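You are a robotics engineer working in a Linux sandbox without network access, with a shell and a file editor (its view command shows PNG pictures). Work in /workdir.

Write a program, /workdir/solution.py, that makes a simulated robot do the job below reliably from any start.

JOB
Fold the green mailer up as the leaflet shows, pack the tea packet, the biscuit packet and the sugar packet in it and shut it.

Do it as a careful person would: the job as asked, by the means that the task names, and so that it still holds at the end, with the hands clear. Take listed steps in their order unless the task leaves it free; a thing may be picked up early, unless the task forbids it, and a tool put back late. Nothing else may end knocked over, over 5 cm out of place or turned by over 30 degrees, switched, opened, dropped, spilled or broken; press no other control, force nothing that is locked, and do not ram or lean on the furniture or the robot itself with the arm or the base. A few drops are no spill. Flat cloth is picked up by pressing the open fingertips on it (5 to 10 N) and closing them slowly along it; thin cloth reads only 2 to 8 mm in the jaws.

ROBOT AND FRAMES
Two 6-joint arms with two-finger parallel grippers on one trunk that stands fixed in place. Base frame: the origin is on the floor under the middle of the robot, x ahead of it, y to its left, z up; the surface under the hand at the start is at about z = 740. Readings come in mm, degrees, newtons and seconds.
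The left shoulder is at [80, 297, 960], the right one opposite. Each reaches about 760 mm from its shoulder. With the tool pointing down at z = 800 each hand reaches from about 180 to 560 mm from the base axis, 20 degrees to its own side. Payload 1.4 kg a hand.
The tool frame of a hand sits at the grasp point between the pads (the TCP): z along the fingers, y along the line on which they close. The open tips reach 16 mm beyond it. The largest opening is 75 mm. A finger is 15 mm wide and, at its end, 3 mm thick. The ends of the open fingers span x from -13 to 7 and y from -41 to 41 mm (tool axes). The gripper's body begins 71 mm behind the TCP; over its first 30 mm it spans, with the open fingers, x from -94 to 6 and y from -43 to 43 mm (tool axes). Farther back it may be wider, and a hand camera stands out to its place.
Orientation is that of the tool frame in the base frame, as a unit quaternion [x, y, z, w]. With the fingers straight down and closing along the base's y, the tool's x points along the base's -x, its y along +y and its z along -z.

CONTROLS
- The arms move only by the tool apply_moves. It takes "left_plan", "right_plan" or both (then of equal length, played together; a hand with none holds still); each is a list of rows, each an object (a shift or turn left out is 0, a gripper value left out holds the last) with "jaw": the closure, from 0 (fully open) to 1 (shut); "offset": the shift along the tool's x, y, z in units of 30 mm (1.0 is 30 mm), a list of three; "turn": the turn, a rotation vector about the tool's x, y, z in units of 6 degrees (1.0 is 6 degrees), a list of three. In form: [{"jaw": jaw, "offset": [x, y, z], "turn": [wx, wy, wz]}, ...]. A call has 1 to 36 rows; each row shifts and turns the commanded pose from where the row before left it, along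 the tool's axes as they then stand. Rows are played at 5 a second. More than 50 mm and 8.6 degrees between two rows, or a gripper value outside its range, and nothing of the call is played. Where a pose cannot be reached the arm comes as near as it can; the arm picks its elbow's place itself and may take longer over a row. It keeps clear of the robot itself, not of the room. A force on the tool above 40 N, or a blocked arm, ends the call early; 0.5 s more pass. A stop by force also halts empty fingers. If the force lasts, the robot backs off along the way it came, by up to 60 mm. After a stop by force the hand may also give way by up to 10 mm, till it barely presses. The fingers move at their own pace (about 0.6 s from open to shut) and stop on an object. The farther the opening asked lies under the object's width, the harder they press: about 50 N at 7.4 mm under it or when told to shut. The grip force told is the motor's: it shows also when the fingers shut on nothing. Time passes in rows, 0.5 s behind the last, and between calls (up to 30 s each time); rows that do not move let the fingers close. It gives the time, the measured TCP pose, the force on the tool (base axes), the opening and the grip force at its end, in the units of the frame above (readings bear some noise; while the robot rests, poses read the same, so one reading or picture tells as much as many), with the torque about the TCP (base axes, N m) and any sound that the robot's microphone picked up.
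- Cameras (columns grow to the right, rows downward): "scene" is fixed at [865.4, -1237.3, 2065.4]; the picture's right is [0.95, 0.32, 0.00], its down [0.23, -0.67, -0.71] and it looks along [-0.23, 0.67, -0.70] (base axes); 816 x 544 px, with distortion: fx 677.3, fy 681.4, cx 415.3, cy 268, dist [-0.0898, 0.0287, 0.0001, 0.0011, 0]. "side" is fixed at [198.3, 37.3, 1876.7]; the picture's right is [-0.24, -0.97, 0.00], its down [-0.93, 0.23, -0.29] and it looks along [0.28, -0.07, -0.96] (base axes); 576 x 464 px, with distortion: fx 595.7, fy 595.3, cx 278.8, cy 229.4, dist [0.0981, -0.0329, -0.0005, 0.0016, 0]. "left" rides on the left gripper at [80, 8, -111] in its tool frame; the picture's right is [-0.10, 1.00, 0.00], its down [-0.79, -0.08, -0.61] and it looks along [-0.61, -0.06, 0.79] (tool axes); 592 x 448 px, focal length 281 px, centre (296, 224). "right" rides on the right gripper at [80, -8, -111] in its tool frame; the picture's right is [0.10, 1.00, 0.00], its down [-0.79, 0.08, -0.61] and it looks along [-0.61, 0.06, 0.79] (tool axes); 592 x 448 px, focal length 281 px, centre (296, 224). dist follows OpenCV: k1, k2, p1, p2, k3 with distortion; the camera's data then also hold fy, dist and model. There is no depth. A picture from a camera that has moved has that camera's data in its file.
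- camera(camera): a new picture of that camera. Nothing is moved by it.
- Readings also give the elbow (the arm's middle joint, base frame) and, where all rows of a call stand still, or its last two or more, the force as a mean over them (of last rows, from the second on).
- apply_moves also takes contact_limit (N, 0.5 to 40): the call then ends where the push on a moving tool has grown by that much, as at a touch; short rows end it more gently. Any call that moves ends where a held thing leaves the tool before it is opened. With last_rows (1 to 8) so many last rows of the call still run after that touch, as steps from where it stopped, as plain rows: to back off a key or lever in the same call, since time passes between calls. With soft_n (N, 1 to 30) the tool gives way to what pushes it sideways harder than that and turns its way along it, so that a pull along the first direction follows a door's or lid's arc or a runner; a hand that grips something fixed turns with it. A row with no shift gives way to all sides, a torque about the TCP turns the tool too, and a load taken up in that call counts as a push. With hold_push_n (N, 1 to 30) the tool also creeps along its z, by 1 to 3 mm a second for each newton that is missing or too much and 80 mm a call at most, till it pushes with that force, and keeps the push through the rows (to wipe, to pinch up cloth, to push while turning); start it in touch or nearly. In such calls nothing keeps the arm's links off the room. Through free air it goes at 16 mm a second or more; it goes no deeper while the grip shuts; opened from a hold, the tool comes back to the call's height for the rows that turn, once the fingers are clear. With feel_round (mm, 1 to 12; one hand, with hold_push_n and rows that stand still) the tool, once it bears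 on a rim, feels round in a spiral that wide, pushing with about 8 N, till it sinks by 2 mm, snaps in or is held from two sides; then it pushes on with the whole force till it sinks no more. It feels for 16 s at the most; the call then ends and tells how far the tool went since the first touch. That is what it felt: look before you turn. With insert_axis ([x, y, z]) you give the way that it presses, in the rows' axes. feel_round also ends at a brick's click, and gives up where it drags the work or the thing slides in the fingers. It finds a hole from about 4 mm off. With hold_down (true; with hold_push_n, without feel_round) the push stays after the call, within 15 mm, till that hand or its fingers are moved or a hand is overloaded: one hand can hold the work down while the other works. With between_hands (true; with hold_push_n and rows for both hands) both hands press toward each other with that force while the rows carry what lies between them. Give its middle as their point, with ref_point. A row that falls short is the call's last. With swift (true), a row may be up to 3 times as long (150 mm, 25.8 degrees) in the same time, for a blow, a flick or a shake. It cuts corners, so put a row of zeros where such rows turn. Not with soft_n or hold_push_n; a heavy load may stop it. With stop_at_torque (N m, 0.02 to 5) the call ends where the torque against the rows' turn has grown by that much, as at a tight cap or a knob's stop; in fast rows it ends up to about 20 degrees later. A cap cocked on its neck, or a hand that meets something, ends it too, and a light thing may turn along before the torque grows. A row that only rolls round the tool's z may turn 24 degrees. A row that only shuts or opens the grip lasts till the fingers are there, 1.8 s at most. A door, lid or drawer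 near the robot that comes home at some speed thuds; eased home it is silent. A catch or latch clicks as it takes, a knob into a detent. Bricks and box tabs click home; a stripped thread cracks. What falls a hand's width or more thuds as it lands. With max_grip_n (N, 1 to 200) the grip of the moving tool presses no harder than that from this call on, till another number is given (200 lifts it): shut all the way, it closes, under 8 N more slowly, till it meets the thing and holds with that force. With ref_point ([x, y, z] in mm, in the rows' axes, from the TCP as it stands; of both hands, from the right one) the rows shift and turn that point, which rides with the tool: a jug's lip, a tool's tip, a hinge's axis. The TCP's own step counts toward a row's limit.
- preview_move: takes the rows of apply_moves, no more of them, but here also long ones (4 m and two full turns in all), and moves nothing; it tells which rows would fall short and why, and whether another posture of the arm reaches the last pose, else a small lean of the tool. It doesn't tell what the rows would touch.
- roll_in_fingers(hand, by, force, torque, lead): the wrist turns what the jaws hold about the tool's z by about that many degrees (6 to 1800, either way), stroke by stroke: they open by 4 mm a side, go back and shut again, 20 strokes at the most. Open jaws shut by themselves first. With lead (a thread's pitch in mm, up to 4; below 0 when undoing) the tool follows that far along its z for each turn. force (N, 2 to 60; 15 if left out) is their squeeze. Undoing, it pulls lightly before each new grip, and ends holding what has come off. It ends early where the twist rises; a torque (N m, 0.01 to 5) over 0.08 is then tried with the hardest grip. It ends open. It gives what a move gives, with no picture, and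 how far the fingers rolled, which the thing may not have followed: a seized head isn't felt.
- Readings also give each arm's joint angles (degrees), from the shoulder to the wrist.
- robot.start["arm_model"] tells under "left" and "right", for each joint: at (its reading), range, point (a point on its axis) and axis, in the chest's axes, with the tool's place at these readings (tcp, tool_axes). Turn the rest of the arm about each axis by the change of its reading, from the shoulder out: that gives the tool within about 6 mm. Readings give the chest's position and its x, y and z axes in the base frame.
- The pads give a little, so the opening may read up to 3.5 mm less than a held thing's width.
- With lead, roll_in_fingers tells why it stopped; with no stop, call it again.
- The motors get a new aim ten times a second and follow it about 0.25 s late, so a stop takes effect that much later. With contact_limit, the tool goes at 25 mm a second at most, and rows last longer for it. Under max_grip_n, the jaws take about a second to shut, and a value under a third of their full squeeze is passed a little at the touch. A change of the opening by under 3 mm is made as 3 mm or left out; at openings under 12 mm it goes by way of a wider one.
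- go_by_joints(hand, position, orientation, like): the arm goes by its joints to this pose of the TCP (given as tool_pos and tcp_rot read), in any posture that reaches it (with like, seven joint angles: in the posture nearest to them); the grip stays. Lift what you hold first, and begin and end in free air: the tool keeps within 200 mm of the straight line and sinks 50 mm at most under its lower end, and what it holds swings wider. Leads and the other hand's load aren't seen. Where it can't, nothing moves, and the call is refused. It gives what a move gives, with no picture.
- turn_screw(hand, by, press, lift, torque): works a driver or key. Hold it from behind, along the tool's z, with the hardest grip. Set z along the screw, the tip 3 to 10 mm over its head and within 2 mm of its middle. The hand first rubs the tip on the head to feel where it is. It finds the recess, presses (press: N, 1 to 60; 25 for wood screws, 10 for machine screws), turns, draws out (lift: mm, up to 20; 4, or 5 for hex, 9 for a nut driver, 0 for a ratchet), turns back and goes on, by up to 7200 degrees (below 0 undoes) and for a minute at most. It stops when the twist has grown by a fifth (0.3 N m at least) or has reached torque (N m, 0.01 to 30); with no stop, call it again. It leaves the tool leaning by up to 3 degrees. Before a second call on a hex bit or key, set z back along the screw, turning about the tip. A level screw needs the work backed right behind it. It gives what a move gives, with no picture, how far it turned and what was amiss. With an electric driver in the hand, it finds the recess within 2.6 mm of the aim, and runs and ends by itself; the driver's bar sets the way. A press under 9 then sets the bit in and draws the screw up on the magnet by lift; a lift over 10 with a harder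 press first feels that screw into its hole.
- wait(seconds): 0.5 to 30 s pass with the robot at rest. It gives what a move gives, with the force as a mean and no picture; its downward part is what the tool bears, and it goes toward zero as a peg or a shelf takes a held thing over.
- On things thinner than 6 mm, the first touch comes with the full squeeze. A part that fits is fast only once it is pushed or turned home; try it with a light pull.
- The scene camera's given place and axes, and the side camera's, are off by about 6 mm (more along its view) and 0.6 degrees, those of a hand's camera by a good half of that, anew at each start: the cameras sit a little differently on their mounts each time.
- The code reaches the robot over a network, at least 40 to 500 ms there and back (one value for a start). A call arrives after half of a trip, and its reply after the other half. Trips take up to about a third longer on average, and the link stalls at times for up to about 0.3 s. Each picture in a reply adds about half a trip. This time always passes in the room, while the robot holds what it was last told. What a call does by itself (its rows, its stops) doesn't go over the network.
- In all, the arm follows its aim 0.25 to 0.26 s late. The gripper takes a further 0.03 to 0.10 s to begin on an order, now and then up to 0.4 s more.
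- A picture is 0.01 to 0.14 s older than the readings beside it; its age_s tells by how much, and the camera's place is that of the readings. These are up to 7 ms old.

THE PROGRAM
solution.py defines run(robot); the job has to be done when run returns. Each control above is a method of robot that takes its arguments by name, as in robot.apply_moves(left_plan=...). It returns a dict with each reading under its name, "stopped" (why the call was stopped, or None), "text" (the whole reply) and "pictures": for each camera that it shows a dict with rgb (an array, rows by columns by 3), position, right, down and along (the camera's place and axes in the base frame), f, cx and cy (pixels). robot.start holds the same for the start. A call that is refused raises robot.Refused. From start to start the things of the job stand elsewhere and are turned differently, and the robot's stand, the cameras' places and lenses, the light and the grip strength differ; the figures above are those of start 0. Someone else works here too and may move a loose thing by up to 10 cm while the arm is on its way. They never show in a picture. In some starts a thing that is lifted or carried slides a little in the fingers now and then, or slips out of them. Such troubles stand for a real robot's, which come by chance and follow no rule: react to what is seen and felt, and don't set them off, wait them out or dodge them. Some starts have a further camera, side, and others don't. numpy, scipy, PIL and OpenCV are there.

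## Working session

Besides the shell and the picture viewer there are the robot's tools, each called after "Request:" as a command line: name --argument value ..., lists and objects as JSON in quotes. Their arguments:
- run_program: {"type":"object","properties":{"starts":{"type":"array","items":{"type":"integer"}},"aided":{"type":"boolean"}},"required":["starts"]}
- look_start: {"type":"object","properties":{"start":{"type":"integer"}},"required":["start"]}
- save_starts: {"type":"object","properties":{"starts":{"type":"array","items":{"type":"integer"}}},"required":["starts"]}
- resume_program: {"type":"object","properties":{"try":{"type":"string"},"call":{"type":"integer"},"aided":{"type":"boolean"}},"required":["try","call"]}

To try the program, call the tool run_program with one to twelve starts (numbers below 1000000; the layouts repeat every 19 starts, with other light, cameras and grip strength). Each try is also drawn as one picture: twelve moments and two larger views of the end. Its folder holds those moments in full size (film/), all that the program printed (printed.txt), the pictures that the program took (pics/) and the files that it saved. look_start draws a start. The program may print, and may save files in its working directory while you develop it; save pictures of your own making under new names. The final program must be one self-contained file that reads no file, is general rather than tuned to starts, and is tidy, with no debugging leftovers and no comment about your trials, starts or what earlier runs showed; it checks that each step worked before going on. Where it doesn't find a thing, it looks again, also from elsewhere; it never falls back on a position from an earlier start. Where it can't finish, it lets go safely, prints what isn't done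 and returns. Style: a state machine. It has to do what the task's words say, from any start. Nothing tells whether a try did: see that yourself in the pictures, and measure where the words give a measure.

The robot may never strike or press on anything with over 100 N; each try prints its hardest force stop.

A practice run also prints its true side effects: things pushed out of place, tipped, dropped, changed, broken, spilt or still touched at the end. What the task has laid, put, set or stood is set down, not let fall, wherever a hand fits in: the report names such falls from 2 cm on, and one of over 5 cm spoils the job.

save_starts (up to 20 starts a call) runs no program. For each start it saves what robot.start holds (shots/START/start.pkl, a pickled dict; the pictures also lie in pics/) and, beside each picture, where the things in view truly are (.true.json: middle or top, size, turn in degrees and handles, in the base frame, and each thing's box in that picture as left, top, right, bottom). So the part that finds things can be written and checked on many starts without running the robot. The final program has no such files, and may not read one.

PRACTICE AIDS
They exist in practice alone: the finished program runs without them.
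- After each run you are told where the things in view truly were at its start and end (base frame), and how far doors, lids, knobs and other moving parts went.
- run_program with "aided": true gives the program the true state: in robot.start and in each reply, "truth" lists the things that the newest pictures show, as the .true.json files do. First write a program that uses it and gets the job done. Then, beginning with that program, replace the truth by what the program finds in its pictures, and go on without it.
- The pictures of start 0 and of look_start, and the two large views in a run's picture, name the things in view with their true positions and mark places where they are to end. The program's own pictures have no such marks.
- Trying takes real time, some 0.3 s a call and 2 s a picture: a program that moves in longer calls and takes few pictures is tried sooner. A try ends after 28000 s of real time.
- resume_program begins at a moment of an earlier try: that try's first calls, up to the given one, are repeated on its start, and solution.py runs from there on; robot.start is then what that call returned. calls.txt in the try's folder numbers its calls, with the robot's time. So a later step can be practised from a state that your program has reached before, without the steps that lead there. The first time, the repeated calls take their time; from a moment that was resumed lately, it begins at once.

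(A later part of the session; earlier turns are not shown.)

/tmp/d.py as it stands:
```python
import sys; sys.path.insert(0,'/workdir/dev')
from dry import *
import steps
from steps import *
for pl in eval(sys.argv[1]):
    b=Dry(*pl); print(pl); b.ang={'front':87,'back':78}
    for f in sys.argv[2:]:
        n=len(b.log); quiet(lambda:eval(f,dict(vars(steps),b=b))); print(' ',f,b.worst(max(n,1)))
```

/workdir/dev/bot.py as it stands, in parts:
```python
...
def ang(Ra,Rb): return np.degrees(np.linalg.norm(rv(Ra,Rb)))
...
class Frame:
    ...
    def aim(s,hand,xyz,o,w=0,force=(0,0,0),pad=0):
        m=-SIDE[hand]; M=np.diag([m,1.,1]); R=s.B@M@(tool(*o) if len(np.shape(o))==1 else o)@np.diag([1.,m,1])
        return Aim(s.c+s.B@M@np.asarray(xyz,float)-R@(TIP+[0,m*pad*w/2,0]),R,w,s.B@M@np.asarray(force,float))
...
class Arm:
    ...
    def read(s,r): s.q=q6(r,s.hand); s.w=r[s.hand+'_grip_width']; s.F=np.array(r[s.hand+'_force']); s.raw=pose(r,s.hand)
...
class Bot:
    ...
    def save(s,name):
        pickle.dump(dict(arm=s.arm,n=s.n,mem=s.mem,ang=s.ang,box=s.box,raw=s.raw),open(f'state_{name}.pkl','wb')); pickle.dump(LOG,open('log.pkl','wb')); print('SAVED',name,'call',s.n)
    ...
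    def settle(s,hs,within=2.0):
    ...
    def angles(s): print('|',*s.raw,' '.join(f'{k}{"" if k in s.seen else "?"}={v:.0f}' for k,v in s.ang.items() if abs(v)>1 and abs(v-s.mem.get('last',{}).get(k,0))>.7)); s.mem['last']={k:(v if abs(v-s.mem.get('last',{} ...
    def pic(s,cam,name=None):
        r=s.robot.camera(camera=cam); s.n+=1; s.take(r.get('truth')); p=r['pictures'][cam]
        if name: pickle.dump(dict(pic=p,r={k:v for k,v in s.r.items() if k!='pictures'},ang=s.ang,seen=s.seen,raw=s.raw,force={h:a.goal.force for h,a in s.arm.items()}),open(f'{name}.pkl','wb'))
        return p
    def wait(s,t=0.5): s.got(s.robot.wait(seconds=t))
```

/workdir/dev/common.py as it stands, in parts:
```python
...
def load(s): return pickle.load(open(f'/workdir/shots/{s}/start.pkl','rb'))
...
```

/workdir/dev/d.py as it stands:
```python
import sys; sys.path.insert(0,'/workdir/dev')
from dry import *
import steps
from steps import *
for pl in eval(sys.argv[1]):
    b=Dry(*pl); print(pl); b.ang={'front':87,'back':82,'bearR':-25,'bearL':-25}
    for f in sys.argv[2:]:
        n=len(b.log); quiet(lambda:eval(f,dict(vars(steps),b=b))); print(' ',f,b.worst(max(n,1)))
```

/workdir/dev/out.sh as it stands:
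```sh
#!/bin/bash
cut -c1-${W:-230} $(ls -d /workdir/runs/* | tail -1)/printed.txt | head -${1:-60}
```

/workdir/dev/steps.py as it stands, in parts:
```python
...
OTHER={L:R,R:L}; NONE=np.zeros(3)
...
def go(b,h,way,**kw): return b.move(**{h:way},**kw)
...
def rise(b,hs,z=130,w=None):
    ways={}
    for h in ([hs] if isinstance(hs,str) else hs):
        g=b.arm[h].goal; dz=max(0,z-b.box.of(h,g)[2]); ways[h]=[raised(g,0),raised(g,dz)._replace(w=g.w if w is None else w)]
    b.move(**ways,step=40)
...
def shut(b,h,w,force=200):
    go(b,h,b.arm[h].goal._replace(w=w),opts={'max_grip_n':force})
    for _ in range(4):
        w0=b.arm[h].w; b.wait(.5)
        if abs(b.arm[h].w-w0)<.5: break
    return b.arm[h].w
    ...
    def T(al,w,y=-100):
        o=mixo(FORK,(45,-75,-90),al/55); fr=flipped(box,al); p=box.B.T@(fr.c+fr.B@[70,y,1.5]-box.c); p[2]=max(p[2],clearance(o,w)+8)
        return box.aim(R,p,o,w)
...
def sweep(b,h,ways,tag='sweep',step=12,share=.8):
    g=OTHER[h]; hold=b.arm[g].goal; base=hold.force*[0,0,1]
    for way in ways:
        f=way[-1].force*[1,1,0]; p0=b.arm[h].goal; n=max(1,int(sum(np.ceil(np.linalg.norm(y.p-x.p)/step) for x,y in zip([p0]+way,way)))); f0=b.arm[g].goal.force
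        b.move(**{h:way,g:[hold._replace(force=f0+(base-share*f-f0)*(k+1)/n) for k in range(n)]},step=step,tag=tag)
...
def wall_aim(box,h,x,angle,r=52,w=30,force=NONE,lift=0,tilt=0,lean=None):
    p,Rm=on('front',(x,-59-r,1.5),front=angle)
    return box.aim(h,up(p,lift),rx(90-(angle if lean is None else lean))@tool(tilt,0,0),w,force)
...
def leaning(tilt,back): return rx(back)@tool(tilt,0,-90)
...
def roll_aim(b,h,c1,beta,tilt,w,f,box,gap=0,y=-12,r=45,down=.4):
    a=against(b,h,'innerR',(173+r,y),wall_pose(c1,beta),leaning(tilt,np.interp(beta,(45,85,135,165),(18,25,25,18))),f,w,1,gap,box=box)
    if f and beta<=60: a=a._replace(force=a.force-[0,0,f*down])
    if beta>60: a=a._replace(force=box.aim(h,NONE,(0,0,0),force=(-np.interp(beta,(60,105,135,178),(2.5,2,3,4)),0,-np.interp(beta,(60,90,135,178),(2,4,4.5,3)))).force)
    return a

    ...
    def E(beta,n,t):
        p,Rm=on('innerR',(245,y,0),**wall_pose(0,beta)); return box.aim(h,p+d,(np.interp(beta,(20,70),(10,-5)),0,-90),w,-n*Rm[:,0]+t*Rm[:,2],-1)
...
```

```bash
cd /workdir; python3 -c "
import json,glob
f=glob.glob('shots/12/**/*scene*.true.json',recursive=True)[0]
for t in json.load(open(f))['things']: print(json.dumps(t)[:600])
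"
```

```text
{"name": "green mailer", "centre": [408.0, 50.0, 741.0], "size": [186.0, 118.0, 3.0], "yaw": -90.0, "tilt": 0, "foot_top_z": [740.0, 743.0], "box": [387, 226, 458, 289]}
{"name": "tea packet", "centre": [303.0, 476.0, 748.0], "size": [92.0, 54.0, 17.0], "yaw": 45.0, "tilt": 0, "foot_top_z": [740.0, 757.0], "box": [437, 147, 469, 166]}
{"name": "green mailer inside", "top": [412.0, 50.0, 743.0], "size": [142.0, 91.0], "yaw": -90.0}
{"name": "biscuit packet", "centre": [433.0, 354.0, 748.0], "size": [88.0, 48.0, 16.0], "yaw": -27.0, "tilt": 0, "foot_top_z": [740.0, 756.0], "box": [460, 177, 491, 203]}
{"name": "sugar packet", "centre": [297.0, -202.0, 748.0], "size": [72.0, 38.0, 16.0], "yaw": -116.0, "tilt": 0, "foot_top_z": [740.0, 756.0], "box": [319, 295, 353, 325]}
{"name": "green mailer right front ear", "centre": [314.0, -67.0, 741.0], "handles": [[318.0, -87.0, 741.0]], "moves": "turns", "axis": [-1.0, 0.0, 0.0], "pivot": [312.0, -40.0, 741.0], "now": -0.0, "shut_open": [90.0, 0.0], "box": [358, 263, 386, 287]}
{"name": "green mailer front wall", "centre": [313.0, 49.0, 741.0], "moves": "turns", "axis": [0.0, 1.0, 0.0], "pivot": [349.0, 50.0, 741.0], "now": -0.0, "shut_open": [90.0, 0.0], "box": [363, 218, 418, 272]}
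{"name": "green mailer right outer wall", "centre": [408.0, -80.0, 741.0], "moves": "turns", "axis": [-1.0, 0.0, 0.0], "pivot": [408.0, -44.0, 741.0], "now": -0.0, "shut_open": [90.0, 0.0], "box": [371, 272, 428, 312]}
{"name": "green mailer left inner wall", "centre": [407.0, 259.0, 741.0], "handles": [[407.0, 287.0, 741.0]], "moves": "turns", "axis": [1.0, 0.0, 0.0], "pivot": [407.0, 223.0, 741.0], "now": 0.0, "shut_open": [90.0, 0.0], "box": [432, 195, 476, 221]}
{"name": "green mailer right wall top", "centre": [408.0, -120.0, 741.0], "moves": "turns", "axis": [-1.0, 0.0, 0.0], "pivot": [408.0, -117.0, 741.0], "now": 0.0, "shut_open": [90.0, 0.0], "box": [372, 294, 414, 313]}
{"name": "green mailer left wall top", "centre": [407.0, 220.0, 741.0], "moves": "turns", "axis": [1.0, 0.0, 0.0], "pivot": [407.0, 216.0, 741.0], "now": 0.0, "shut_open": [90.0, 0.0], "box": [432, 210, 468, 223]}
{"name": "green mailer left front ear", "centre": [313.0, 166.0, 741.0], "handles": [[317.0, 186.0, 741.0]], "moves": "turns", "axis": [1.0, 0.0, 0.0], "pivot": [311.0, 139.0, 741.0], "now": -0.0, "shut_open": [90.0, 0.0], "box": [397, 209, 426, 226]}
{"name": "green mailer right inner wall", "centre": [408.0, -159.0, 741.0], "handles": [[408.0, -188.0, 741.0]], "moves": "turns", "axis": [-1.0, 0.0, 0.0], "pivot": [408.0, -123.0, 741.0], "now": 0.0, "shut_open": [90.0, 0.0], "box": [357, 295, 412, 336]}
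{"name": "green mailer left outer wall", "centre": [407.0, 180.0, 741.0], "moves": "turns", "axis": [1.0, 0.0, 0.0], "pivot": [407.0, 143.0, 741.0], "now": -0.0, "shut_open": [90.0, 0.0], "box": [420, 210, 468, 241]}
{"name": "green mailer right back ear", "centre": [502.0, -66.0, 741.0], "handles": [[498.0, -87.0, 741.0]], "moves": "turns", "axis": [-1.0, 0.0, 0.0], "pivot": [504.0, -40.0, 741.0], "now": 0.0, "shut_open": [90.0, 0.0], "box": [420, 289, 454, 314]}
{"name": "green mailer back wall", "centre": [503.0, 50.0, 741.0], "moves": "turns", "axis": [0.0, -1.0, 0.0], "pivot": [467.0, 50.0, 741.0], "now": -0.0, "shut_open": [90.0, 0.0], "box": [429, 241, 482, 300]}
```

View /workdir/runs/053_start12/pics/295_right.png

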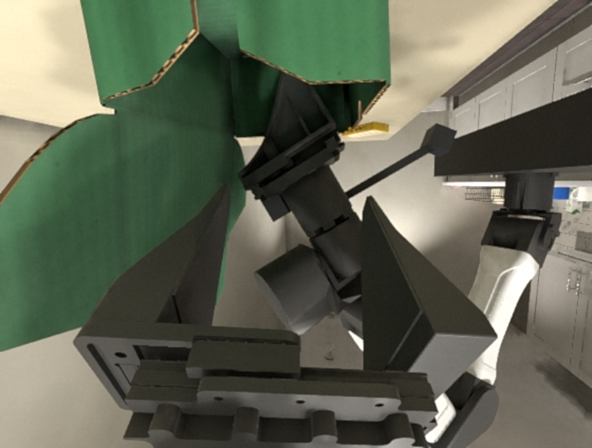

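```bash
cd /workdir; cat >> dev/steps.py <<'E'

def tilted(box,g,pitch,roll):
    m=-SIDE[g]; Rm=rx(-pitch)@ry(m*roll); piv=np.array([93*m,59,0.]); return Frame(box.c+box.B@(piv-Rm@piv),box.B@Rm)
SIDEWAY=((20,8,55,0,1),(28,12,55,30,1.2),(38,15,55,64,1.2),(52,18,52,64,1.2),(66,22,45,64,1.5),(80,28,38,64,2),(90,45,30,64,3.2),(90,65,20,64,3),(90,85,16,64,3.5),(90,105,14,64,4),(90,120,11,54,4),(90,135,7,42,4),(90,150,2,31,4),(90,165,0,20,4),(90,178,0,11,4))
def take_front(b,g,x=42,tilt=30):
    box=b.box; t=b.ang.get('front',87); A=lambda fr,t=t,**k:wall_aim(fr,g,x,t,lean=90,r=42,tilt=tilt,**k)
    go(b,g,A(box,w=44,lift=80),step=40,turn=8); go(b,g,A(box,w=44),step=15,tag='straddle',hold=1)
    print(shut(b,g,0,40)); return A
def side(b,h):
    g=OTHER[h]; box=b.box; o=leaning(55,18); E=lambda x,z:box.aim(h,(x,-12,z),o,0)
    go(b,h,E(285,90),step=40,turn=8)
    A=take_front(b,g)
    go(b,g,[A(tilted(box,g,12*u,8*u),90,w=0) for u in (0,.5,1)],step=10,turn=3,tag='tilt'); b.pic('scene','tilt'+h)
    go(b,h,[E(280,28),E(255,25),E(212,25)],step=15,tag='under'); b.pic('scene','under'+h)
    go(b,g,[A(tilted(box,g,12*u,8*u),90,w=0) for u in (.5,0)]+[A(box,91,w=0,force=(0,1,-16))],step=10,turn=3,tag='lower')
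    S=lambda k:roll_aim(b,h,*k,box)
    for i,j in ((0,3),(3,6),(6,8),(8,10),(10,12),(12,14),(14,15)):
        sweep(b,h,[[S(k) for k in SIDEWAY[i:j]]],step=7); b.pic('scene',f'roll{j}{h[0]}')
    print(shut(b,h,0,30)); b.angles()
E
python3 dev/d.py "[(399,8,-90),(385,0,-90)]" "side(b,L)" ; python3 dev/d.py "[(399,8,-90)]" "side(b,R)"
```

```text
(399, 8, -90)
  side(b,L) joint 17@1go:9  board 72@10sweep  leaf 99@1go:9  hands 33@12sweep  dp 64@6lower  
(385, 0, -90)
  side(b,L) joint 17@1go:9  board 58@10sweep  leaf 99@1go:9  hands 33@12sweep  dp 62@6lower  
(399, 8, -90)
  side(b,R) joint 15@1go:9  board 71@10sweep  leaf 99@1go:9  hands 33@12sweep  dp 61@6lower  
```

```bash
cd /workdir; sed -i 's/def take_front(b,g,x=42,tilt=30)/def take_front(b,g,x=45,tilt=36)/' dev/steps.py; python3 dev/d.py "[(399,8,-90),(385,0,-90)]" "side(b,L)" ; python3 dev/d.py "[(399,8,-90)]" "side(b,R)"
cat > solution.py <<'E'
import sys; sys.path.insert(0,'/workdir/dev')
from steps import *
def run(robot):
    b=Bot(robot,('046','earsl')); print(b.ang)
    side(b,L); b.save('sl'); print(b.ang); shut(b,L,30); b.angles(); rise(b,L,130); b.wait(3); print(b.ang); b.save('sl2')
E
```

```text
(399, 8, -90)
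  side(b,L) joint 17@1go:9  board 72@10sweep  leaf 99@1go:9  hands 47@12sweep  dp 67@6lower  
(385, 0, -90)
  side(b,L) joint 17@1go:9  board 58@10sweep  leaf 99@1go:9  hands 47@12sweep  dp 64@6lower  
(399, 8, -90)
  side(b,R) joint 15@1go:9  board 71@10sweep  leaf 99@1go:9  hands 47@12sweep  dp 64@6lower  
```

Request:
resume_program --try "046_start12" --call 182 --aided true

```text
start 12: the program ran to its end; ended at 462 s after 31 calls; force stops 0; side effects: tp box front is still touched; picture: runs/054_start12/film.png
truly, at the start (base frame, mm): green mailer middle [408.0, 50.0, 741.0], turned -90.0 degrees; tea packet middle [303.0, 476.0, 748.0], turned 45.0 degrees; green mailer inside top [412.0, 50.0, 743.0], turned -90.0 degrees; biscuit packet middle [433.0, 354.0, 748.0], turned -27.0 degrees; sugar packet middle [297.0, -202.0, 748.0], turned -116.0 degrees; green mailer right front ear middle [314.0, -67.0, 741.0], turned to -0.0 degrees (shut 90.0, open 0.0); green mailer front wall middle [313.0, 49.0, 741.0], turned to -0.0 degrees (shut 90.0, open 0.0); green mailer right outer wall middle [408.0, -80.0, 741.0], turned to -0.0 degrees (shut 90.0, open 0.0); green mailer left inner wall middle [407.0, 259.0, 741.0], turned to 0.0 degrees (shut 90.0, open 0.0); green mailer right wall top middle [408.0, -120.0, 741.0], turned to 0.0 degrees (shut 90.0, open 0.0); green mailer left wall top middle [407.0, 220.0, 741.0], turned to 0.0 degrees (shut 90.0, open 0.0); green mailer left front ear middle [313.0, 166.0, 741.0], turned to -0.0 degrees (shut 90.0, open 0.0); green mailer right inner wall middle [408.0, -159.0, 741.0], turned to 0.0 degrees (shut 90.0, open 0.0); green mailer left outer wall middle [407.0, 180.0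, 741.0], turned to -0.0 degrees (shut 90.0, open 0.0); green mailer right back ear middle [502.0, -66.0, 741.0], turned to 0.0 degrees (shut 90.0, open 0.0); green mailer back wall middle [503.0, 50.0, 741.0], turned to -0.0 degrees (shut 90.0, open 0.0)
truly, at the end (base frame, mm): green mailer middle [403.0, 5.0, 742.0], turned -91.0 degrees; tea packet middle [303.0, 476.0, 748.0], turned 45.0 degrees; green mailer inside top [407.0, 5.0, 743.0], turned -91.0 degrees; biscuit packet middle [468.0, 452.0, 748.0], turned 0.0 degrees; sugar packet middle [403.0, -396.0, 748.0], turned 180.0 degrees; green mailer right front ear middle [369.0, -87.0, 777.0], turned to 85.4 degrees (shut 90.0, open 0.0); green mailer front wall middle [344.0, 6.0, 778.0], turned to 90.2 degrees (shut 90.0, open 0.0); green mailer left inner wall middle [405.0, 113.0, 821.0], turned to 70.5 degrees (shut 90.0, open 0.0); green mailer left wall top middle [406.0, 145.0, 802.0], turned to 32.8 degrees (shut 90.0, open 0.0); green mailer right back ear middle [441.0, -92.0, 780.0], turned to 76.0 degrees (shut 90.0, open 0.0); green mailer left front ear middle [372.0, 97.0, 777.0], turned to 87.0 degrees (shut 90.0, open 0.0); green mailer right outer wall middle [401.0, -125.0, 742.0], turned to 0.6 degrees (shut 90.0, open 0.0); green mailer left lid wing middle [495.0, 112.0, 868.0], turned to 0.1 degrees (shut 90.0, open 0.0); green mailer left outer wall middle [405.0, 121.0, 770.0], turned to 50.8 degrees (shut 90.0, open 0.0); green mailer left back ear middle [444.0, 99.0, 780.0], turned to 79.2 degrees (shut 90.0, open 0.0); green mailer back wall middle [468.0, 4.0, 778.0], turned to 80.5 degrees (shut 90.0, open 0.0)
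truly, parts that move: green mailer right front ear turns from 90 (shut) to 0 (open) degrees: -0 at the start, -0 to 85.5 on the way, 85.4 at the end; green mailer front wall turns from 90 (shut) to 0 (open) degrees: -0 at the start, -0 to 91.8 on the way, 90.2 at the end; green mailer right outer wall turns from 90 (shut) to 0 (open) degrees: -0 at the start, -0 to 5.6 on the way, 0.6 at the end; green mailer left inner wall turns from 90 (shut) to 0 (open) degrees: 0 at the start, 0 to 123.5 on the way, 70.5 at the end; green mailer right wall top turns from 90 (shut) to 0 (open) degrees: 0 at the start, 0 to 0.8 on the way, 0.7 at the end; green mailer left wall top turns from 90 (shut) to 0 (open) degrees: 0 at the start, 0 to 66.5 on the way, 32.8 at the end; green mailer left front ear turns from 90 (shut) to 0 (open) degrees: -0 at the start, -0 to 90.1 on the way, 87 at the end; green mailer right inner wall turns from 90 (shut) to 0 (open) degrees: 0 at the start, 0 to 0 on the way, -0 at the end
ilt r at[ 52.8 -48.1  69.8] e[ 3.6  0.3 -3.4] F[ 0.3 -3.7  0.3] w2 | [403.0, 4.0, 765.0] -92.0 13 front=91 outerR=6 back=82
191 under l at[222.5 -22.2  22.9] e[ 3.7  5.3 -2.1] F[ 3.8  2.5 -3. ] w0 | [403.0, 0.0, 764.0] -93.0 12 outerL=1
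193 lower r at[ 45.1 -59.   41.5] e[ 3.   2.9 -2. ] F[ 0.6 -0.3 18.5] w2 | [404.0, 3.0, 742.0] -92.0 0 front=90 innerL=6 topL=7 outerL=13
194 sweep l at[208.5 -13.8  56.6] e[-1.  -2.2 -2.8] F[ 1.3 -1.5 -2.8] w64 194 sweep r at[ 42.2 -59.6  41.9] e[ 1.1  2.  -1.6] F[ 1.8  1.3 18.8] w2 | [403.0, 3.0, 742.0] -91.0 0 innerL=8 topL=9 outerL=35
196 sweep l at[121.3 -14.9 102.3] e[-3.2 -2.8 -3.1] F[ 1.2  0.2 -1.4] w64 196 sweep r at[ 43.3 -59.5  42.1] e[ 1.3  2.1 -1.4] F[ 2.8 -0.1 17.7] w2 | [403.0, 4.0, 741.0] -91.0 0 innerL=6 topL=7 fearL=89 outerL=86 back=77 bearL=88
198 sweep l at[ 82.8 -18.7  87.9] e[-2.  -5.3 -5.3] F[ 1.2 -0.8 -1.3] w64 198 sweep r at[ 43.2 -59.2  42.2] e[ 1.2  2.3 -1.3] F[ 2.3 -1.1 17.3] w2 | [403.0, 4.0, 741.0] -91.0 0 innerL=11 topL=56 fearL=90 outerL=90 bearL=94
200 sweep l at[ 74.1 -18.5  60.4] e[-4.1 -4.4 -4.2] F[ 1.5 -0.6  3.1] w64 200 sweep r at[ 43.1 -59.1  42.2] e[ 1.   2.4 -1.3] F[ 2.2  0.1 17.7] w2 | [403.0, 4.0, 741.0] -91.0 0 innerL=42 topL=66 back=78 bearL=97
202 sweep l at[ 72.1 -19.6  43.6] e[-5.2 -2.4 -2.2] F[ 4.  -1.7  5.2] w42 202 sweep r at[ 42.9 -60.1  42.3] e[ 0.8  2.4 -1.2] F[ 4.  -1.4 15.7] w2 | [404.0, 4.0, 741.0] -91.0 0 innerL=79 topL=59 bearL=94
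204 sweep l at[ 82.1 -19.   40. ] e[-4.6 -0.5  7.3] F[ 5.1 -2.9  8.7] w22 204 sweep r at[ 42.8 -59.9  42.3] e[ 0.7  2.6 -1.2] F[ 3.3  0.3 16.9] w2 | [404.0, 4.0, 741.0] -91.0 0 innerL=109 topL=52 outerL=90 bearL=90
206 sweep l at[ 86.5 -18.4  39.5] e[-6.3  0.3  9.6] F[1.7 0.3 7.1] w13 206 sweep r at[ 43.1 -60.8  42. ] e[ 1.   1.8 -1.5] F[ 3.6  0.7 18.5] w2 | [404.0, 4.0, 741.0] -91.0 0 innerL=121 topL=51 outerL=90 back=79
8.9
| [404.0, 4.0, 741.0] -91.0 0 innerL=123 topL=55 back=80
SAVED sl call 209
{'fearR': 85.4, 'front': 90.2, 'outerR': 0.6, 'innerL': 123.1, 'topR': 0.7, 'topL': 55.3, 'fearL': 90.0, 'innerR': -0.0, 'outerL': 90.4, 'bearR': 76.0, 'back': 80.3, 'bearL': 90.0, 'wingL': 0.1, 'lid': -9.8, 'wingR': 0.1, 'tuck': -1.1}
| [404.0, 4.0, 741.0] -91.0 0 innerL=107 topL=47 outerL=89
{'fearR': 85.4, 'front': 90.2, 'outerR': 0.6, 'innerL': 70.5, 'topR': 0.7, 'topL': 32.8, 'fearL': 87.0, 'innerR': -0.0, 'outerL': 50.8, 'bearR': 76.0, 'back': 80.5, 'bearL': 79.2, 'wingL': 0.1, 'lid': -9.8, 'wingR': 0.1, 'tuck': -1.1}
SAVED sl2 call 213
```

```bash
cd /workdir; cat >> dev/steps.py <<'E'
def nudge(b,h,s=-1,force=10):
    box=b.box; A=lambda y,z,f=NONE:box.aim(h,(72,y*s,z),(60,-5,8*s),64,f)
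    go(b,h,[box.aim(h,(130,-15,140),(45,-15,0),64),A(0,98)],step=35,turn=8); go(b,h,A(-6,84),step=12); b.settle(h)
    go(b,h,[A(-6,70),A(-6,70,(0,0,-force))],step=8,tag='on ear'); go(b,h,A(8,68,(0,2*s,-force)),step=3,hold=4,tag='draw')
    go(b,h,[A(8,69),A(8,84),box.aim(h,(130,-15,140),(45,-15,0),64)],tag='off')
E
python3 dev/d.py "[(399,8,-90)]" "nudge(b,L)" "side(b,L)"
cat > solution.py <<'E'
import sys; sys.path.insert(0,'/workdir/dev')
from steps import *
def run(robot):
    b=Bot(robot,('046','earsl')); nudge(b,L); b.pic('scene'); b.angles()
    side(b,L); b.save('sl'); shut(b,L,30); b.angles(); rise(b,L,130); b.wait(3); print(b.ang); b.save('sl2')
E
```

```text
(399, 8, -90)
  nudge(b,L) joint 30@2on ear  board 99@1go:9  leaf 99@1go:9  hands 79@4off  dp 52@2on ear  
  side(b,L) joint 17@6go:9  board 72@15sweep  leaf 99@5go:9  hands 47@17sweep  dp 67@11lower  
```

Request:
resume_program --try "046_start12" --call 182 --aided true

```text
start 12: the program crashed; ended at 467 s after 31 calls; force stops 0; side effects: tp box front is still touched; tp box left side is still touched; tp box left inner is still touched; picture: runs/055_start12/film.png
truly, at the start (base frame, mm): green mailer middle [408.0, 50.0, 741.0], turned -90.0 degrees; tea packet middle [303.0, 476.0, 748.0], turned 45.0 degrees; green mailer inside top [412.0, 50.0, 743.0], turned -90.0 degrees; biscuit packet middle [433.0, 354.0, 748.0], turned -27.0 degrees; sugar packet middle [297.0, -202.0, 748.0], turned -116.0 degrees; green mailer right front ear middle [314.0, -67.0, 741.0], turned to -0.0 degrees (shut 90.0, open 0.0); green mailer front wall middle [313.0, 49.0, 741.0], turned to -0.0 degrees (shut 90.0, open 0.0); green mailer right outer wall middle [408.0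, -80.0, 741.0], turned to -0.0 degrees (shut 90.0, open 0.0); green mailer left inner wall middle [407.0, 259.0, 741.0], turned to 0.0 degrees (shut 90.0, open 0.0); green mailer right wall top middle [408.0, -120.0, 741.0], turned to 0.0 degrees (shut 90.0, open 0.0); green mailer left wall top middle [407.0, 220.0, 741.0], turned to 0.0 degrees (shut 90.0, open 0.0); green mailer left front ear middle [313.0, 166.0, 741.0], turned to -0.0 degrees (shut 90.0, open 0.0); green mailer right inner wall middle [408.0, -159.0, 741.0], turned to 0.0 degrees (shut 90.0, open 0.0); green mailer left outer wall middle [407.0, 180.0, 741.0], turned to -0.0 degrees (shut 90.0, open 0.0); green mailer right back ear middle [502.0, -66.0, 741.0], turned to 0.0 degrees (shut 90.0, open 0.0); green mailer back wall middle [503.0, 50.0, 741.0], turned to -0.0 degrees (shut 90.0, open 0.0)
truly, at the end (base frame, mm): green mailer middle [403.0, 5.0, 741.0], turned -91.0 degrees; tea packet middle [303.0, 476.0, 748.0], turned 45.0 degrees; green mailer inside top [407.0, 5.0, 743.0], turned -91.0 degrees; biscuit packet middle [468.0, 452.0, 748.0], turned 0.0 degrees; sugar packet middle [403.0, -396.0, 748.0], turned 180.0 degrees; green mailer left front ear middle [373.0, 96.0, 777.0], turned to 89.5 degrees (shut 90.0, open 0.0); green mailer left inner wall middle [405.0, 84.0, 783.0], turned to 108.6 degrees (shut 90.0, open 0.0); green mailer left outer wall middle [405.0, 99.0, 778.0], turned to 89.5 degrees (shut 90.0, open 0.0); green mailer left wall top middle [405.0, 96.0, 816.0], turned to 57.4 degrees (shut 90.0, open 0.0); green mailer right front ear middle [369.0, -86.0, 777.0], turned to 85.4 degrees (shut 90.0, open 0.0); green mailer front wall middle [344.0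, 6.0, 778.0], turned to 90.1 degrees (shut 90.0, open 0.0); green mailer left back ear middle [444.0, 94.0, 781.0], turned to 89.4 degrees (shut 90.0, open 0.0); green mailer right back ear middle [441.0, -92.0, 781.0], turned to 76.0 degrees (shut 90.0, open 0.0); green mailer right outer wall middle [401.0, -125.0, 742.0], turned to 0.6 degrees (shut 90.0, open 0.0); green mailer back wall middle [468.0, 4.0, 778.0], turned to 80.2 degrees (shut 90.0, open 0.0); green mailer left lid wing middle [496.0, 113.0, 868.0], turned to 0.1 degrees (shut 90.0, open 0.0)
truly, parts that move: green mailer right front ear turns from 90 (shut) to 0 (open) degrees: -0 at the start, -0 to 85.5 on the way, 85.4 at the end; green mailer front wall turns from 90 (shut) to 0 (open) degrees: -0 at the start, -0 to 90.9 on the way, 90.1 at the end; green mailer right outer wall turns from 90 (shut) to 0 (open) degrees: -0 at the start, -0 to 5.4 on the way, 0.6 at the end; green mailer left inner wall turns from 90 (shut) to 0 (open) degrees: 0 at the start, 0 to 108.6 on the way, 108.6 at the end; green mailer right wall top turns from 90 (shut) to 0 (open) degrees: 0 at the start, 0 to 0.8 on the way, 0.7 at the end; green mailer left wall top turns from 90 (shut) to 0 (open) degrees: 0 at the start, 0 to 69.3 on the way, 57.4 at the end; green mailer left front ear turns from 90 (shut) to 0 (open) degrees: -0 at the start, -0 to 90 on the way, 89.5 at the end; green mailer right inner wall turns from 90 (shut) to 0 (open) degrees: 0 at the start, 0 to 0 on the way, 0 at the end
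-0.3 -3.5] w64 201 sweep r at[ 43.3 -58.9  41.4] e[ 0.2  2.7 -2.1] F[ 1.   0.9 17.9] w2 | [403.0, 5.0, 742.0] -91.0 0 innerL=8 topL=9 outerL=36
203 sweep l at[121.5 -15.8 101.4] e[-2.  -3.7 -4. ] F[ 1.4 -0.9 -1.2] w64 203 sweep r at[ 43.  -59.4  41.2] e[-0.1  2.2 -2.3] F[ 1.2  0.1 16.9] w2 | [403.0, 5.0, 741.0] -91.0 0 innerL=6 topL=6 fearL=89 outerL=86 back=78 bearL=88
205 sweep l at[ 81.5 -19.8  88.8] e[-2.3 -6.4 -4.4] F[ 2.5 -0.2 -0.7] w64 205 sweep r at[ 43.  -59.4  41. ] e[-0.   2.2 -2.5] F[ 2.  -0.8 16.6] w2 | [403.0, 5.0, 741.0] -91.0 0 innerL=12 topL=56 fearL=90 outerL=90 bearL=94
207 sweep l at[ 73.7 -19.5  60. ] e[-3.6 -5.4 -4.5] F[ 1.6 -0.   4.4] w64 207 sweep r at[ 42.9 -59.7  40.8] e[-0.2  1.8 -2.7] F[ 1.6 -0.2 16.8] w2 | [403.0, 5.0, 741.0] -91.0 0 innerL=40 topL=69 back=79 bearL=97
209 sweep l at[ 73.5 -19.7  42.1] e[-2.8 -3.5 -3.6] F[ 2.5 -1.7  4.3] w40 209 sweep r at[ 42.9 -60.1  40.8] e[-0.2  1.4 -2.7] F[ 1.7 -0.1 14.9] w2 | [403.0, 5.0, 741.0] -91.0 0 innerL=78 topL=63 outerL=89 bearL=92
  ! stopped in row 6 (left hand): the held thing left the tool; the commanded pose is now the measured one
  halt left [ 83.7 -18.9  39. ] [-1.7  0.1  3.3] [-0.19, -0.05, -0.01] 19.4
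  halt right [ 45.1 -59.9  41.7] [ 2.4 -1.4  6.4] [-0.12, -0.02, -0.04] 2.4
Traceback (most recent call last):
  File "solution.py", line 5, in run
    side(b,L); b.save('sl'); shut(b,L,30); b.angles(); rise(b,L,130); b.wait(3); print(b.ang); b.save('sl2')
    ~~~~^^^^^
  File "/workdir/dev/steps.py", line 230, in side
    sweep(b,h,[[S(k) for k in SIDEWAY[i:j]]],step=7); b.pic('scene',f'roll{j}{h[0]}')
    ~~~~~^^^^^^^^^^^^^^^^^^^^^^^^^^^^^^^^^^^^^^^^^^^
  File "/workdir/dev/steps.py", line 136, in sweep
    b.move(**{h:way,g:[hold._replace(force=f0+(base-share*f-f0)*(k+1)/n) for k in range(n)]},step=step,tag=tag)
    ~~~~~~^^^^^^^^^^^^^^^^^^^^^^^^^^^^^^^^^^^^^^^^^^^^^^^^^^^^^^^^^^^^^^^^^^^^^^^^^^^^^^^^^^^^^^^^^^^^^^^^^^^^^
  File "/workdir/dev/bot.py", line 115, in move
    if not(again and why and 'passed its limit' in why): raise Halt(why or 'out of reach')
                                                         ^^^^^^^^^^^^^^^^^^^^^^^^^^^^^^^^^
bot.Halt: stopped in row 6 (left hand): the held thing left the tool; the commanded pose is now the measured one
```

```bash
cd /workdir; W=250 dev/out.sh 12
```

```text
   settle l [ 0.7  1.  -2.1]
186 on ear l at[68.9  8.8 73.7] e[-3.1  2.8  3.7] F[ 1.5 -2.8 13.6] w64 | [399.0, 8.0, 742.0] -90.0 0 back=81 bearL=78
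187 draw l at[68.4 -3.4 69.9] e[-3.6  4.6  1.9] F[1.4 0.7 8.9] w64 | [399.0, 8.0, 741.0] -90.0 0 back=92 bearL=77
188 off l at[129.  -16.5 140.4] e[-1.  -1.5  0.4] F[-1.5 -0.2 -1.6] w64 | [399.0, 8.0, 741.0] -90.0 0 back=90 bearL=76
| [399.0, 8.0, 741.0] -90.0 0 
192 straddle r at[ 46.4 -63.3  42.1] e[ 1.4 -0.3 -1.2] F[-0.1 -0.6  1.9] w44 | [399.0, 8.0, 741.0] -90.0 0 
2.4
196 tilt r at[ 52.8 -48.6  70.5] e[ 3.5  0.8 -2.7] F[-0.3 -3.4  0.4] w2 | [404.0, 4.0, 766.0] -92.0 13 front=91 outerR=5 back=84
198 under l at[222.2 -20.9  24.1] e[ 3.9  3.7 -0.9] F[ 3.   2.3 -2.1] w0 | [404.0, 1.0, 766.0] -92.0 13 outerL=1
200 lower r at[ 46.3 -58.4  40.9] e[ 2.1  3.4 -2.6] F[-2.3 -0.7 15. ] w2 | [404.0, 5.0, 742.0] -92.0 0 innerL=6 topL=7 outerL=12 back=83
201 sweep l at[206.5 -14.5  57.3] e[-0.9 -3.  -2.1] F[ 2.2 -0.3 -3.5] w64 201 sweep r at[ 43.3 -58.9  41.4] e[ 0.2  2.7 -2.1] F[ 1.   0.9 17.9] w2 | [403.0, 5.0, 742.0] -91.0 0 innerL=8 topL=9 outerL=36
203 sweep l at[121.5 -15.8 101.4] e[-2.  -3.7 -4. ] F[ 1.4 -0.9 -1.2] w64 203 sweep r at[ 43.  -59.4  41.2] e[-0.1  2.2 -2.3] F[ 1.2  0.1 16.9] w2 | [403.0, 5.0, 741.0] -91.0 0 innerL=6 topL=6 fearL=89 outerL=86 back=78 bearL=88
```

```bash
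cd /workdir; python3 - <<'E'
import re
s=open('dev/steps.py').read()
i=s.index('SIDEWAY=')
s=s[:i]+'''SIDEWAY=((20,8,55,0,1),(28,12,55,30,1.2),(38,15,55,64,1.2),(52,18,52,64,1.2),(66,22,45,64,1.5),(80,28,38,64,2),(90,45,30,64,3.2),(90,65,20,64,3),(90,85,16,64,3.5),(90,105,14,64,4),(90,120,10,64,4),(90,135,5,64,4),(90,150,0,56,4))
def take_front(b,g,x=45,tilt=36):
    box=b.box; t=b.ang.get('front',87); A=lambda fr,t=t,**k:wall_aim(fr,g,x,t,lean=90,r=42,tilt=tilt,**k)
    go(b,g,A(box,w=44,lift=80),step=40,turn=8); go(b,g,A(box,w=44),step=15,tag='straddle',hold=1)
    print(shut(b,g,0,40)); return A
def draw_back(b,h,force=12,w=60):
    box=b.box; A=lambda y,z,f=NONE:box.aim(h,(72,y,z),(60,-5,-8),w,f)
    go(b,h,[box.aim(h,(120,-15,135),(45,-15,0),w),A(2,100)],step=35,turn=8); go(b,h,A(8,86),step=12); b.settle(h)
    go(b,h,[A(8,70),A(8,70,(0,0,-force))],step=8,tag='on ear'); go(b,h,A(-5,68,(0,-2,-force)),step=3,hold=2,tag='draw')
    go(b,h,A(-4,68,(0,0,-force)))
def side(b,h):
    g=OTHER[h]; box=b.box; o=leaning(55,18); E=lambda x,z:box.aim(h,(x,-12,z),o,0)
    go(b,h,E(285,90),step=40,turn=8)
    A=take_front(b,g); T=lambda u:A(tilted(box,g,5*u,10*u),90,w=0)
    go(b,g,[T(0),T(.5),T(1)],step=10,turn=3,tag='tilt'); b.pic('scene','tilt'+h)
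    go(b,h,[E(280,28),E(255,25),E(212,25)],step=15,tag='under'); b.pic('scene','under'+h)
    go(b,g,[T(.5),T(0),A(box,91,w=0,force=(0,1,-16))],step=10,turn=3,tag='lower')
    box=b.box; S=lambda k:roll_aim(b,h,*k,box)
    for i,j in ((0,3),(3,6),(6,9)): sweep(b,h,[[S(k) for k in SIDEWAY[i:j]]],step=7)
    b.pic('scene','half'+h); go(b,g,A(box,91,w=0)); shut(b,g,36); go(b,g,A(box,91,w=36,lift=60),tag='let go')
    draw_back(b,g); b.save('h'+h[0])
    for i,j in ((9,11),(11,13)): sweep(b,h,[[S(k) for k in SIDEWAY[i:j]]],step=7,share=.5)
    b.pic('scene','roll'+h); print(shut(b,h,0,30)); b.angles()
'''
open('dev/steps.py','w').write(s)
E
python3 dev/d.py "[(399,8,-90)]" "side(b,L)"
cat > solution.py <<'E'
import sys; sys.path.insert(0,'/workdir/dev')
from steps import *
def run(robot):
    b=Bot(robot,('046','earsl'))
    side(b,L); b.save('sl'); print(b.ang); shut(b,L,30); b.angles(); rise(b,L,130); b.wait(3); print(b.ang); b.save('sl2')
E
```

```text
(399, 8, -90)
  side(b,L) joint 17@1go:9  board 70@19sweep  leaf 99@1go:9  hands 53@10go:9  dp 67@6lower  
```

Request:
resume_program --try "046_start12" --call 182 --aided true

```text
start 12: the program ran to its end; ended at 476 s after 35 calls; force stops 0; side effects: tp box right front ear is still touched; tp box right back ear is still touched; picture: runs/056_start12/film.png
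truly, at the start (base frame, mm): green mailer middle [408.0, 50.0, 741.0], turned -90.0 degrees; tea packet middle [303.0, 476.0, 748.0], turned 45.0 degrees; green mailer inside top [412.0, 50.0, 743.0], turned -90.0 degrees; biscuit packet middle [433.0, 354.0, 748.0], turned -27.0 degrees; sugar packet middle [297.0, -202.0, 748.0], turned -116.0 degrees; green mailer right front ear middle [314.0, -67.0, 741.0], turned to -0.0 degrees (shut 90.0, open 0.0); green mailer front wall middle [313.0, 49.0, 741.0], turned to -0.0 degrees (shut 90.0, open 0.0); green mailer right outer wall middle [408.0, -80.0, 741.0], turned to -0.0 degrees (shut 90.0, open 0.0); green mailer left inner wall middle [407.0, 259.0, 741.0], turned to 0.0 degrees (shut 90.0, open 0.0); green mailer right wall top middle [408.0, -120.0, 741.0], turned to 0.0 degrees (shut 90.0, open 0.0); green mailer left wall top middle [407.0, 220.0, 741.0], turned to 0.0 degrees (shut 90.0, open 0.0); green mailer left front ear middle [313.0, 166.0, 741.0], turned to -0.0 degrees (shut 90.0, open 0.0); green mailer right inner wall middle [408.0, -159.0, 741.0], turned to 0.0 degrees (shut 90.0, open 0.0); green mailer left outer wall middle [407.0, 180.0, 741.0], turned to -0.0 degrees (shut 90.0, open 0.0); green mailer right back ear middle [502.0, -66.0, 741.0], turned to 0.0 degrees (shut 90.0, open 0.0); green mailer back wall middle [503.0, 50.0, 741.0], turned to -0.0 degrees (shut 90.0, open 0.0)
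truly, at the end (base frame, mm): green mailer middle [402.0, 7.0, 750.0], turned -89.0 degrees; tea packet middle [303.0, 476.0, 748.0], turned 45.0 degrees; green mailer inside top [406.0, 7.0, 752.0], turned -89.0 degrees; biscuit packet middle [468.0, 452.0, 748.0], turned 0.0 degrees; sugar packet middle [403.0, -396.0, 748.0], turned 180.0 degrees; green mailer right front ear middle [371.0, -91.0, 776.0], turned to 80.9 degrees (shut 90.0, open 0.0); green mailer left inner wall middle [399.0, 105.0, 839.0], turned to 60.5 degrees (shut 90.0, open 0.0); green mailer right back ear middle [437.0, -94.0, 776.0], turned to 71.0 degrees (shut 90.0, open 0.0); green mailer left wall top middle [398.0, 139.0, 824.0], turned to 43.7 degrees (shut 90.0, open 0.0); green mailer right outer wall middle [405.0, -123.0, 741.0], turned to 5.5 degrees (shut 90.0, open 0.0); green mailer left lid wing middle [466.0, 105.0, 890.0], turned to 0.1 degrees (shut 90.0, open 0.0); green mailer left front ear middle [367.0, 94.0, 794.0], turned to 86.8 degrees (shut 90.0, open 0.0); green mailer front wall middle [343.0, 2.0, 786.0], turned to 89.9 degrees (shut 90.0, open 0.0); green mailer left outer wall middle [399.0, 120.0, 790.0], turned to 51.1 degrees (shut 90.0, open 0.0); green mailer left back ear middle [432.0, 95.0, 794.0], turned to 87.4 degrees (shut 90.0, open 0.0); green mailer right wall top middle [406.0, -163.0, 742.0], turned to 0.6 degrees (shut 90.0, open 0.0)
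truly, parts that move: green mailer right front ear turns from 90 (shut) to 0 (open) degrees: -0 at the start, -0 to 85.5 on the way, 80.9 at the end; green mailer front wall turns from 90 (shut) to 0 (open) degrees: -0 at the start, -0 to 92 on the way, 89.9 at the end; green mailer right outer wall turns from 90 (shut) to 0 (open) degrees: -0 at the start, -0 to 7.8 on the way, 5.5 at the end; green mailer left inner wall turns from 90 (shut) to 0 (open) degrees: 0 at the start, 0 to 110.8 on the way, 60.5 at the end; green mailer right wall top turns from 90 (shut) to 0 (open) degrees: 0 at the start, 0 to 0.8 on the way, 0.6 at the end; green mailer left wall top turns from 90 (shut) to 0 (open) degrees: 0 at the start, 0 to 73.3 on the way, 43.7 at the end; green mailer left front ear turns from 90 (shut) to 0 (open) degrees: -0 at the start, -0 to 90.1 on the way, 86.8 at the end; green mailer right inner wall turns from 90 (shut) to 0 (open) degrees: 0 at the start, 0 to 0.5 on the way, 0.5 at the end
 -90.0 0 
2.4
189 tilt r at[ 53.6 -55.4  57.8] e[ 3.3  0.8 -3.4] F[-1.7  3.4 -0.5] w2 | [402.0, 4.0, 761.0] -91.0 9 front=92 outerR=8 back=81
191 under l at[217.4 -13.4  23.1] e[ 0.7  3.4 -1.9] F[ 0.9  1.2 -2.2] w0 | [400.0, 3.0, 760.0] -91.0 9 outerL=1
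193 lower r at[ 46.4 -57.5  42.6] e[ 2.3  2.  -0.9] F[-1.3 -1.7 16.5] w2 | [401.0, 6.0, 742.0] -91.0 0 front=90 innerL=6 topL=7 outerL=13
194 sweep l at[202.7  -6.3  57.8] e[-1.9 -2.4 -1.7] F[ 1.7 -1.4 -3. ] w64 194 sweep r at[ 43.9 -59.3  42.1] e[-0.2  0.2 -1.4] F[ 2.9 -1.5 16.4] w2 | [401.0, 6.0, 741.0] -91.0 0 innerL=7 topL=8 outerL=38
195 sweep l at[118.1  -8.4 101. ] e[-2.6 -2.5 -4.4] F[ 1.3 -0.3 -1.9] w64 195 sweep r at[ 43.4 -59.   42.3] e[-0.7  0.5 -1.2] F[ 2.3 -0.3 16.7] w2 | [401.0, 6.0, 741.0] -91.0 0 innerL=6 topL=6 fearL=89 outerL=87 back=77 bearL=89
196 sweep l at[ 74.3 -13.8  74.6] e[-0.9 -5.6 -5.7] F[2.3 0.3 4.4] w64 196 sweep r at[ 43.2 -59.2  42.4] e[-0.8  0.3 -1.1] F[ 2.1 -0.7 17.4] w2 | [401.0, 6.0, 741.0] -91.0 0 innerL=26 topL=65 outerL=90 back=78 bearL=96
201 let go r at[ 42.4 -57.7 105.9] e[-0.6  0.6  2.4] F[ 0.4  0.  -1.6] w36 | [401.0, 4.0, 741.0] -91.0 0 innerL=24 topL=67 bearL=97
204 on ear r at[74.1  3.7 66.5] e[ 2.1 -4.3 -3.5] F[ 1.5 -4.  14.6] w60 | [401.0, 4.0, 741.0] -91.0 0 innerL=23 topL=68 bearR=74 back=82 bearL=92
205 draw r at[70.6 -9.7 61.2] e[-0.1 -0.2 -6.8] F[0.3 1.2 7. ] w60 | [403.0, 3.0, 741.0] -89.0 0 innerL=22 topL=69 bearR=73 bearL=90
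SAVED hl call 206
207 sweep l at[ 70.1 -13.   50.4] e[-11.3  -4.1  -3.8] F[ 1.6 -1.9  1.9] w64 207 sweep r at[71.9 -8.8 61.2] e[ 1.1 -0.3 -6.8] F[ 1.  -2.8  8.6] w60 | [403.0, 3.0, 741.0] -89.0 0 innerL=48 topL=71 back=91
208 sweep l at[ 75.7 -15.2  36.8] e[-17.6  -4.4  -2.2] F[ 1.7 -1.5  2.4] w56 208 sweep r at[71.3 -9.7 61.1] e[ 0.5 -1.2 -6.9] F[-0.6 -2.8  7.3] w60 | [403.0, 3.0, 741.0] -89.0 0 innerL=67 topL=72 outerL=90
8.9
| [404.0, -2.0, 741.0] -89.0 0 innerL=111 topL=69 bearR=76
SAVED sl call 213
{'fearR': 85.2, 'front': 90.3, 'outerR': 0.2, 'innerL': 110.8, 'topR': 0.7, 'topL': 69.3, 'fearL': 89.6, 'innerR': 0.5, 'outerL': 90.0, 'bearR': 75.7, 'back': 91.1, 'bearL': 89.6, 'wingL': 0.1, 'lid': -9.8, 'wingR': 0.1, 'tuck': -1.1}
| [404.0, -2.0, 741.0] -89.0 0 innerL=97 topL=67
{'fearR': 80.9, 'front': 89.9, 'outerR': 5.5, 'innerL': 60.5, 'topR': 0.6, 'topL': 43.7, 'fearL': 86.8, 'innerR': 0.5, 'outerL': 51.1, 'bearR': 71.0, 'back': 91.1, 'bearL': 87.4, 'wingL': 0.1, 'lid': -9.8, 'wingR': 0.1, 'tuck': -1.1}
SAVED sl2 call 217
```

```bash
cd /workdir; W=250 dev/out.sh 10
```

```text
185 straddle r at[ 46.3 -64.6  42.1] e[ 1.3 -1.6 -1.2] F[-0.6 -0.1  1.7] w44 | [399.0, 8.0, 741.0] -90.0 0 
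2.4
189 tilt r at[ 53.6 -55.4  57.8] e[ 3.3  0.8 -3.4] F[-1.7  3.4 -0.5] w2 | [402.0, 4.0, 761.0] -91.0 9 front=92 outerR=8 back=81
191 under l at[217.4 -13.4  23.1] e[ 0.7  3.4 -1.9] F[ 0.9  1.2 -2.2] w0 | [400.0, 3.0, 760.0] -91.0 9 outerL=1
193 lower r at[ 46.4 -57.5  42.6] e[ 2.3  2.  -0.9] F[-1.3 -1.7 16.5] w2 | [401.0, 6.0, 742.0] -91.0 0 front=90 innerL=6 topL=7 outerL=13
194 sweep l at[202.7  -6.3  57.8] e[-1.9 -2.4 -1.7] F[ 1.7 -1.4 -3. ] w64 194 sweep r at[ 43.9 -59.3  42.1] e[-0.2  0.2 -1.4] F[ 2.9 -1.5 16.4] w2 | [401.0, 6.0, 741.0] -91.0 0 innerL=7 topL=8 outerL=38
195 sweep l at[118.1  -8.4 101. ] e[-2.6 -2.5 -4.4] F[ 1.3 -0.3 -1.9] w64 195 sweep r at[ 43.4 -59.   42.3] e[-0.7  0.5 -1.2] F[ 2.3 -0.3 16.7] w2 | [401.0, 6.0, 741.0] -91.0 0 innerL=6 topL=6 fearL=89 outerL=87 back=77 bearL=89
196 sweep l at[ 74.3 -13.8  74.6] e[-0.9 -5.6 -5.7] F[2.3 0.3 4.4] w64 196 sweep r at[ 43.2 -59.2  42.4] e[-0.8  0.3 -1.1] F[ 2.1 -0.7 17.4] w2 | [401.0, 6.0, 741.0] -91.0 0 innerL=26 topL=65 outerL=90 back=78 bearL=96
201 let go r at[ 42.4 -57.7 105.9] e[-0.6  0.6  2.4] F[ 0.4  0.  -1.6] w36 | [401.0, 4.0, 741.0] -91.0 0 innerL=24 topL=67 bearL=97
204 on ear r at[74.1  3.7 66.5] e[ 2.1 -4.3 -3.5] F[ 1.5 -4.  14.6] w60 | [401.0, 4.0, 741.0] -91.0 0 innerL=23 topL=68 bearR=74 back=82 bearL=92
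```

```bash
cd /workdir; cat > solution.py <<'E'
import sys; sys.path.insert(0,'/workdir/dev')
from steps import *
def run(robot):
    b=Bot(robot,('056','sl')); b.pic('scene'); box=b.box
    A=lambda f,w=0,z=20,back=34:box.aim(L,(90,16,z),leaning(0,back),w,(0,.1*f,-f))
    shut(b,L,15); b.angles()
    go(b,L,box.aim(L,(90,-8,38),leaning(0,18),15),tag='centre',hold=3)
    go(b,L,A(0,15,24),step=8,tag='deep')
    print(shut(b,L,0,3))
    for f in (8,15,22,29,35):
        go(b,L,A(f),tag=f'down {f}',hold=3); print(b.ang['topL'],b.ang['innerL'],b.ang['outerL'])
    b.pic('left','r1')
    go(b,L,A(8),tag='easy'); shut(b,L,30); b.angles(); b.pic('left','r2'); b.save('p')
E
```

```text
(no output)
```

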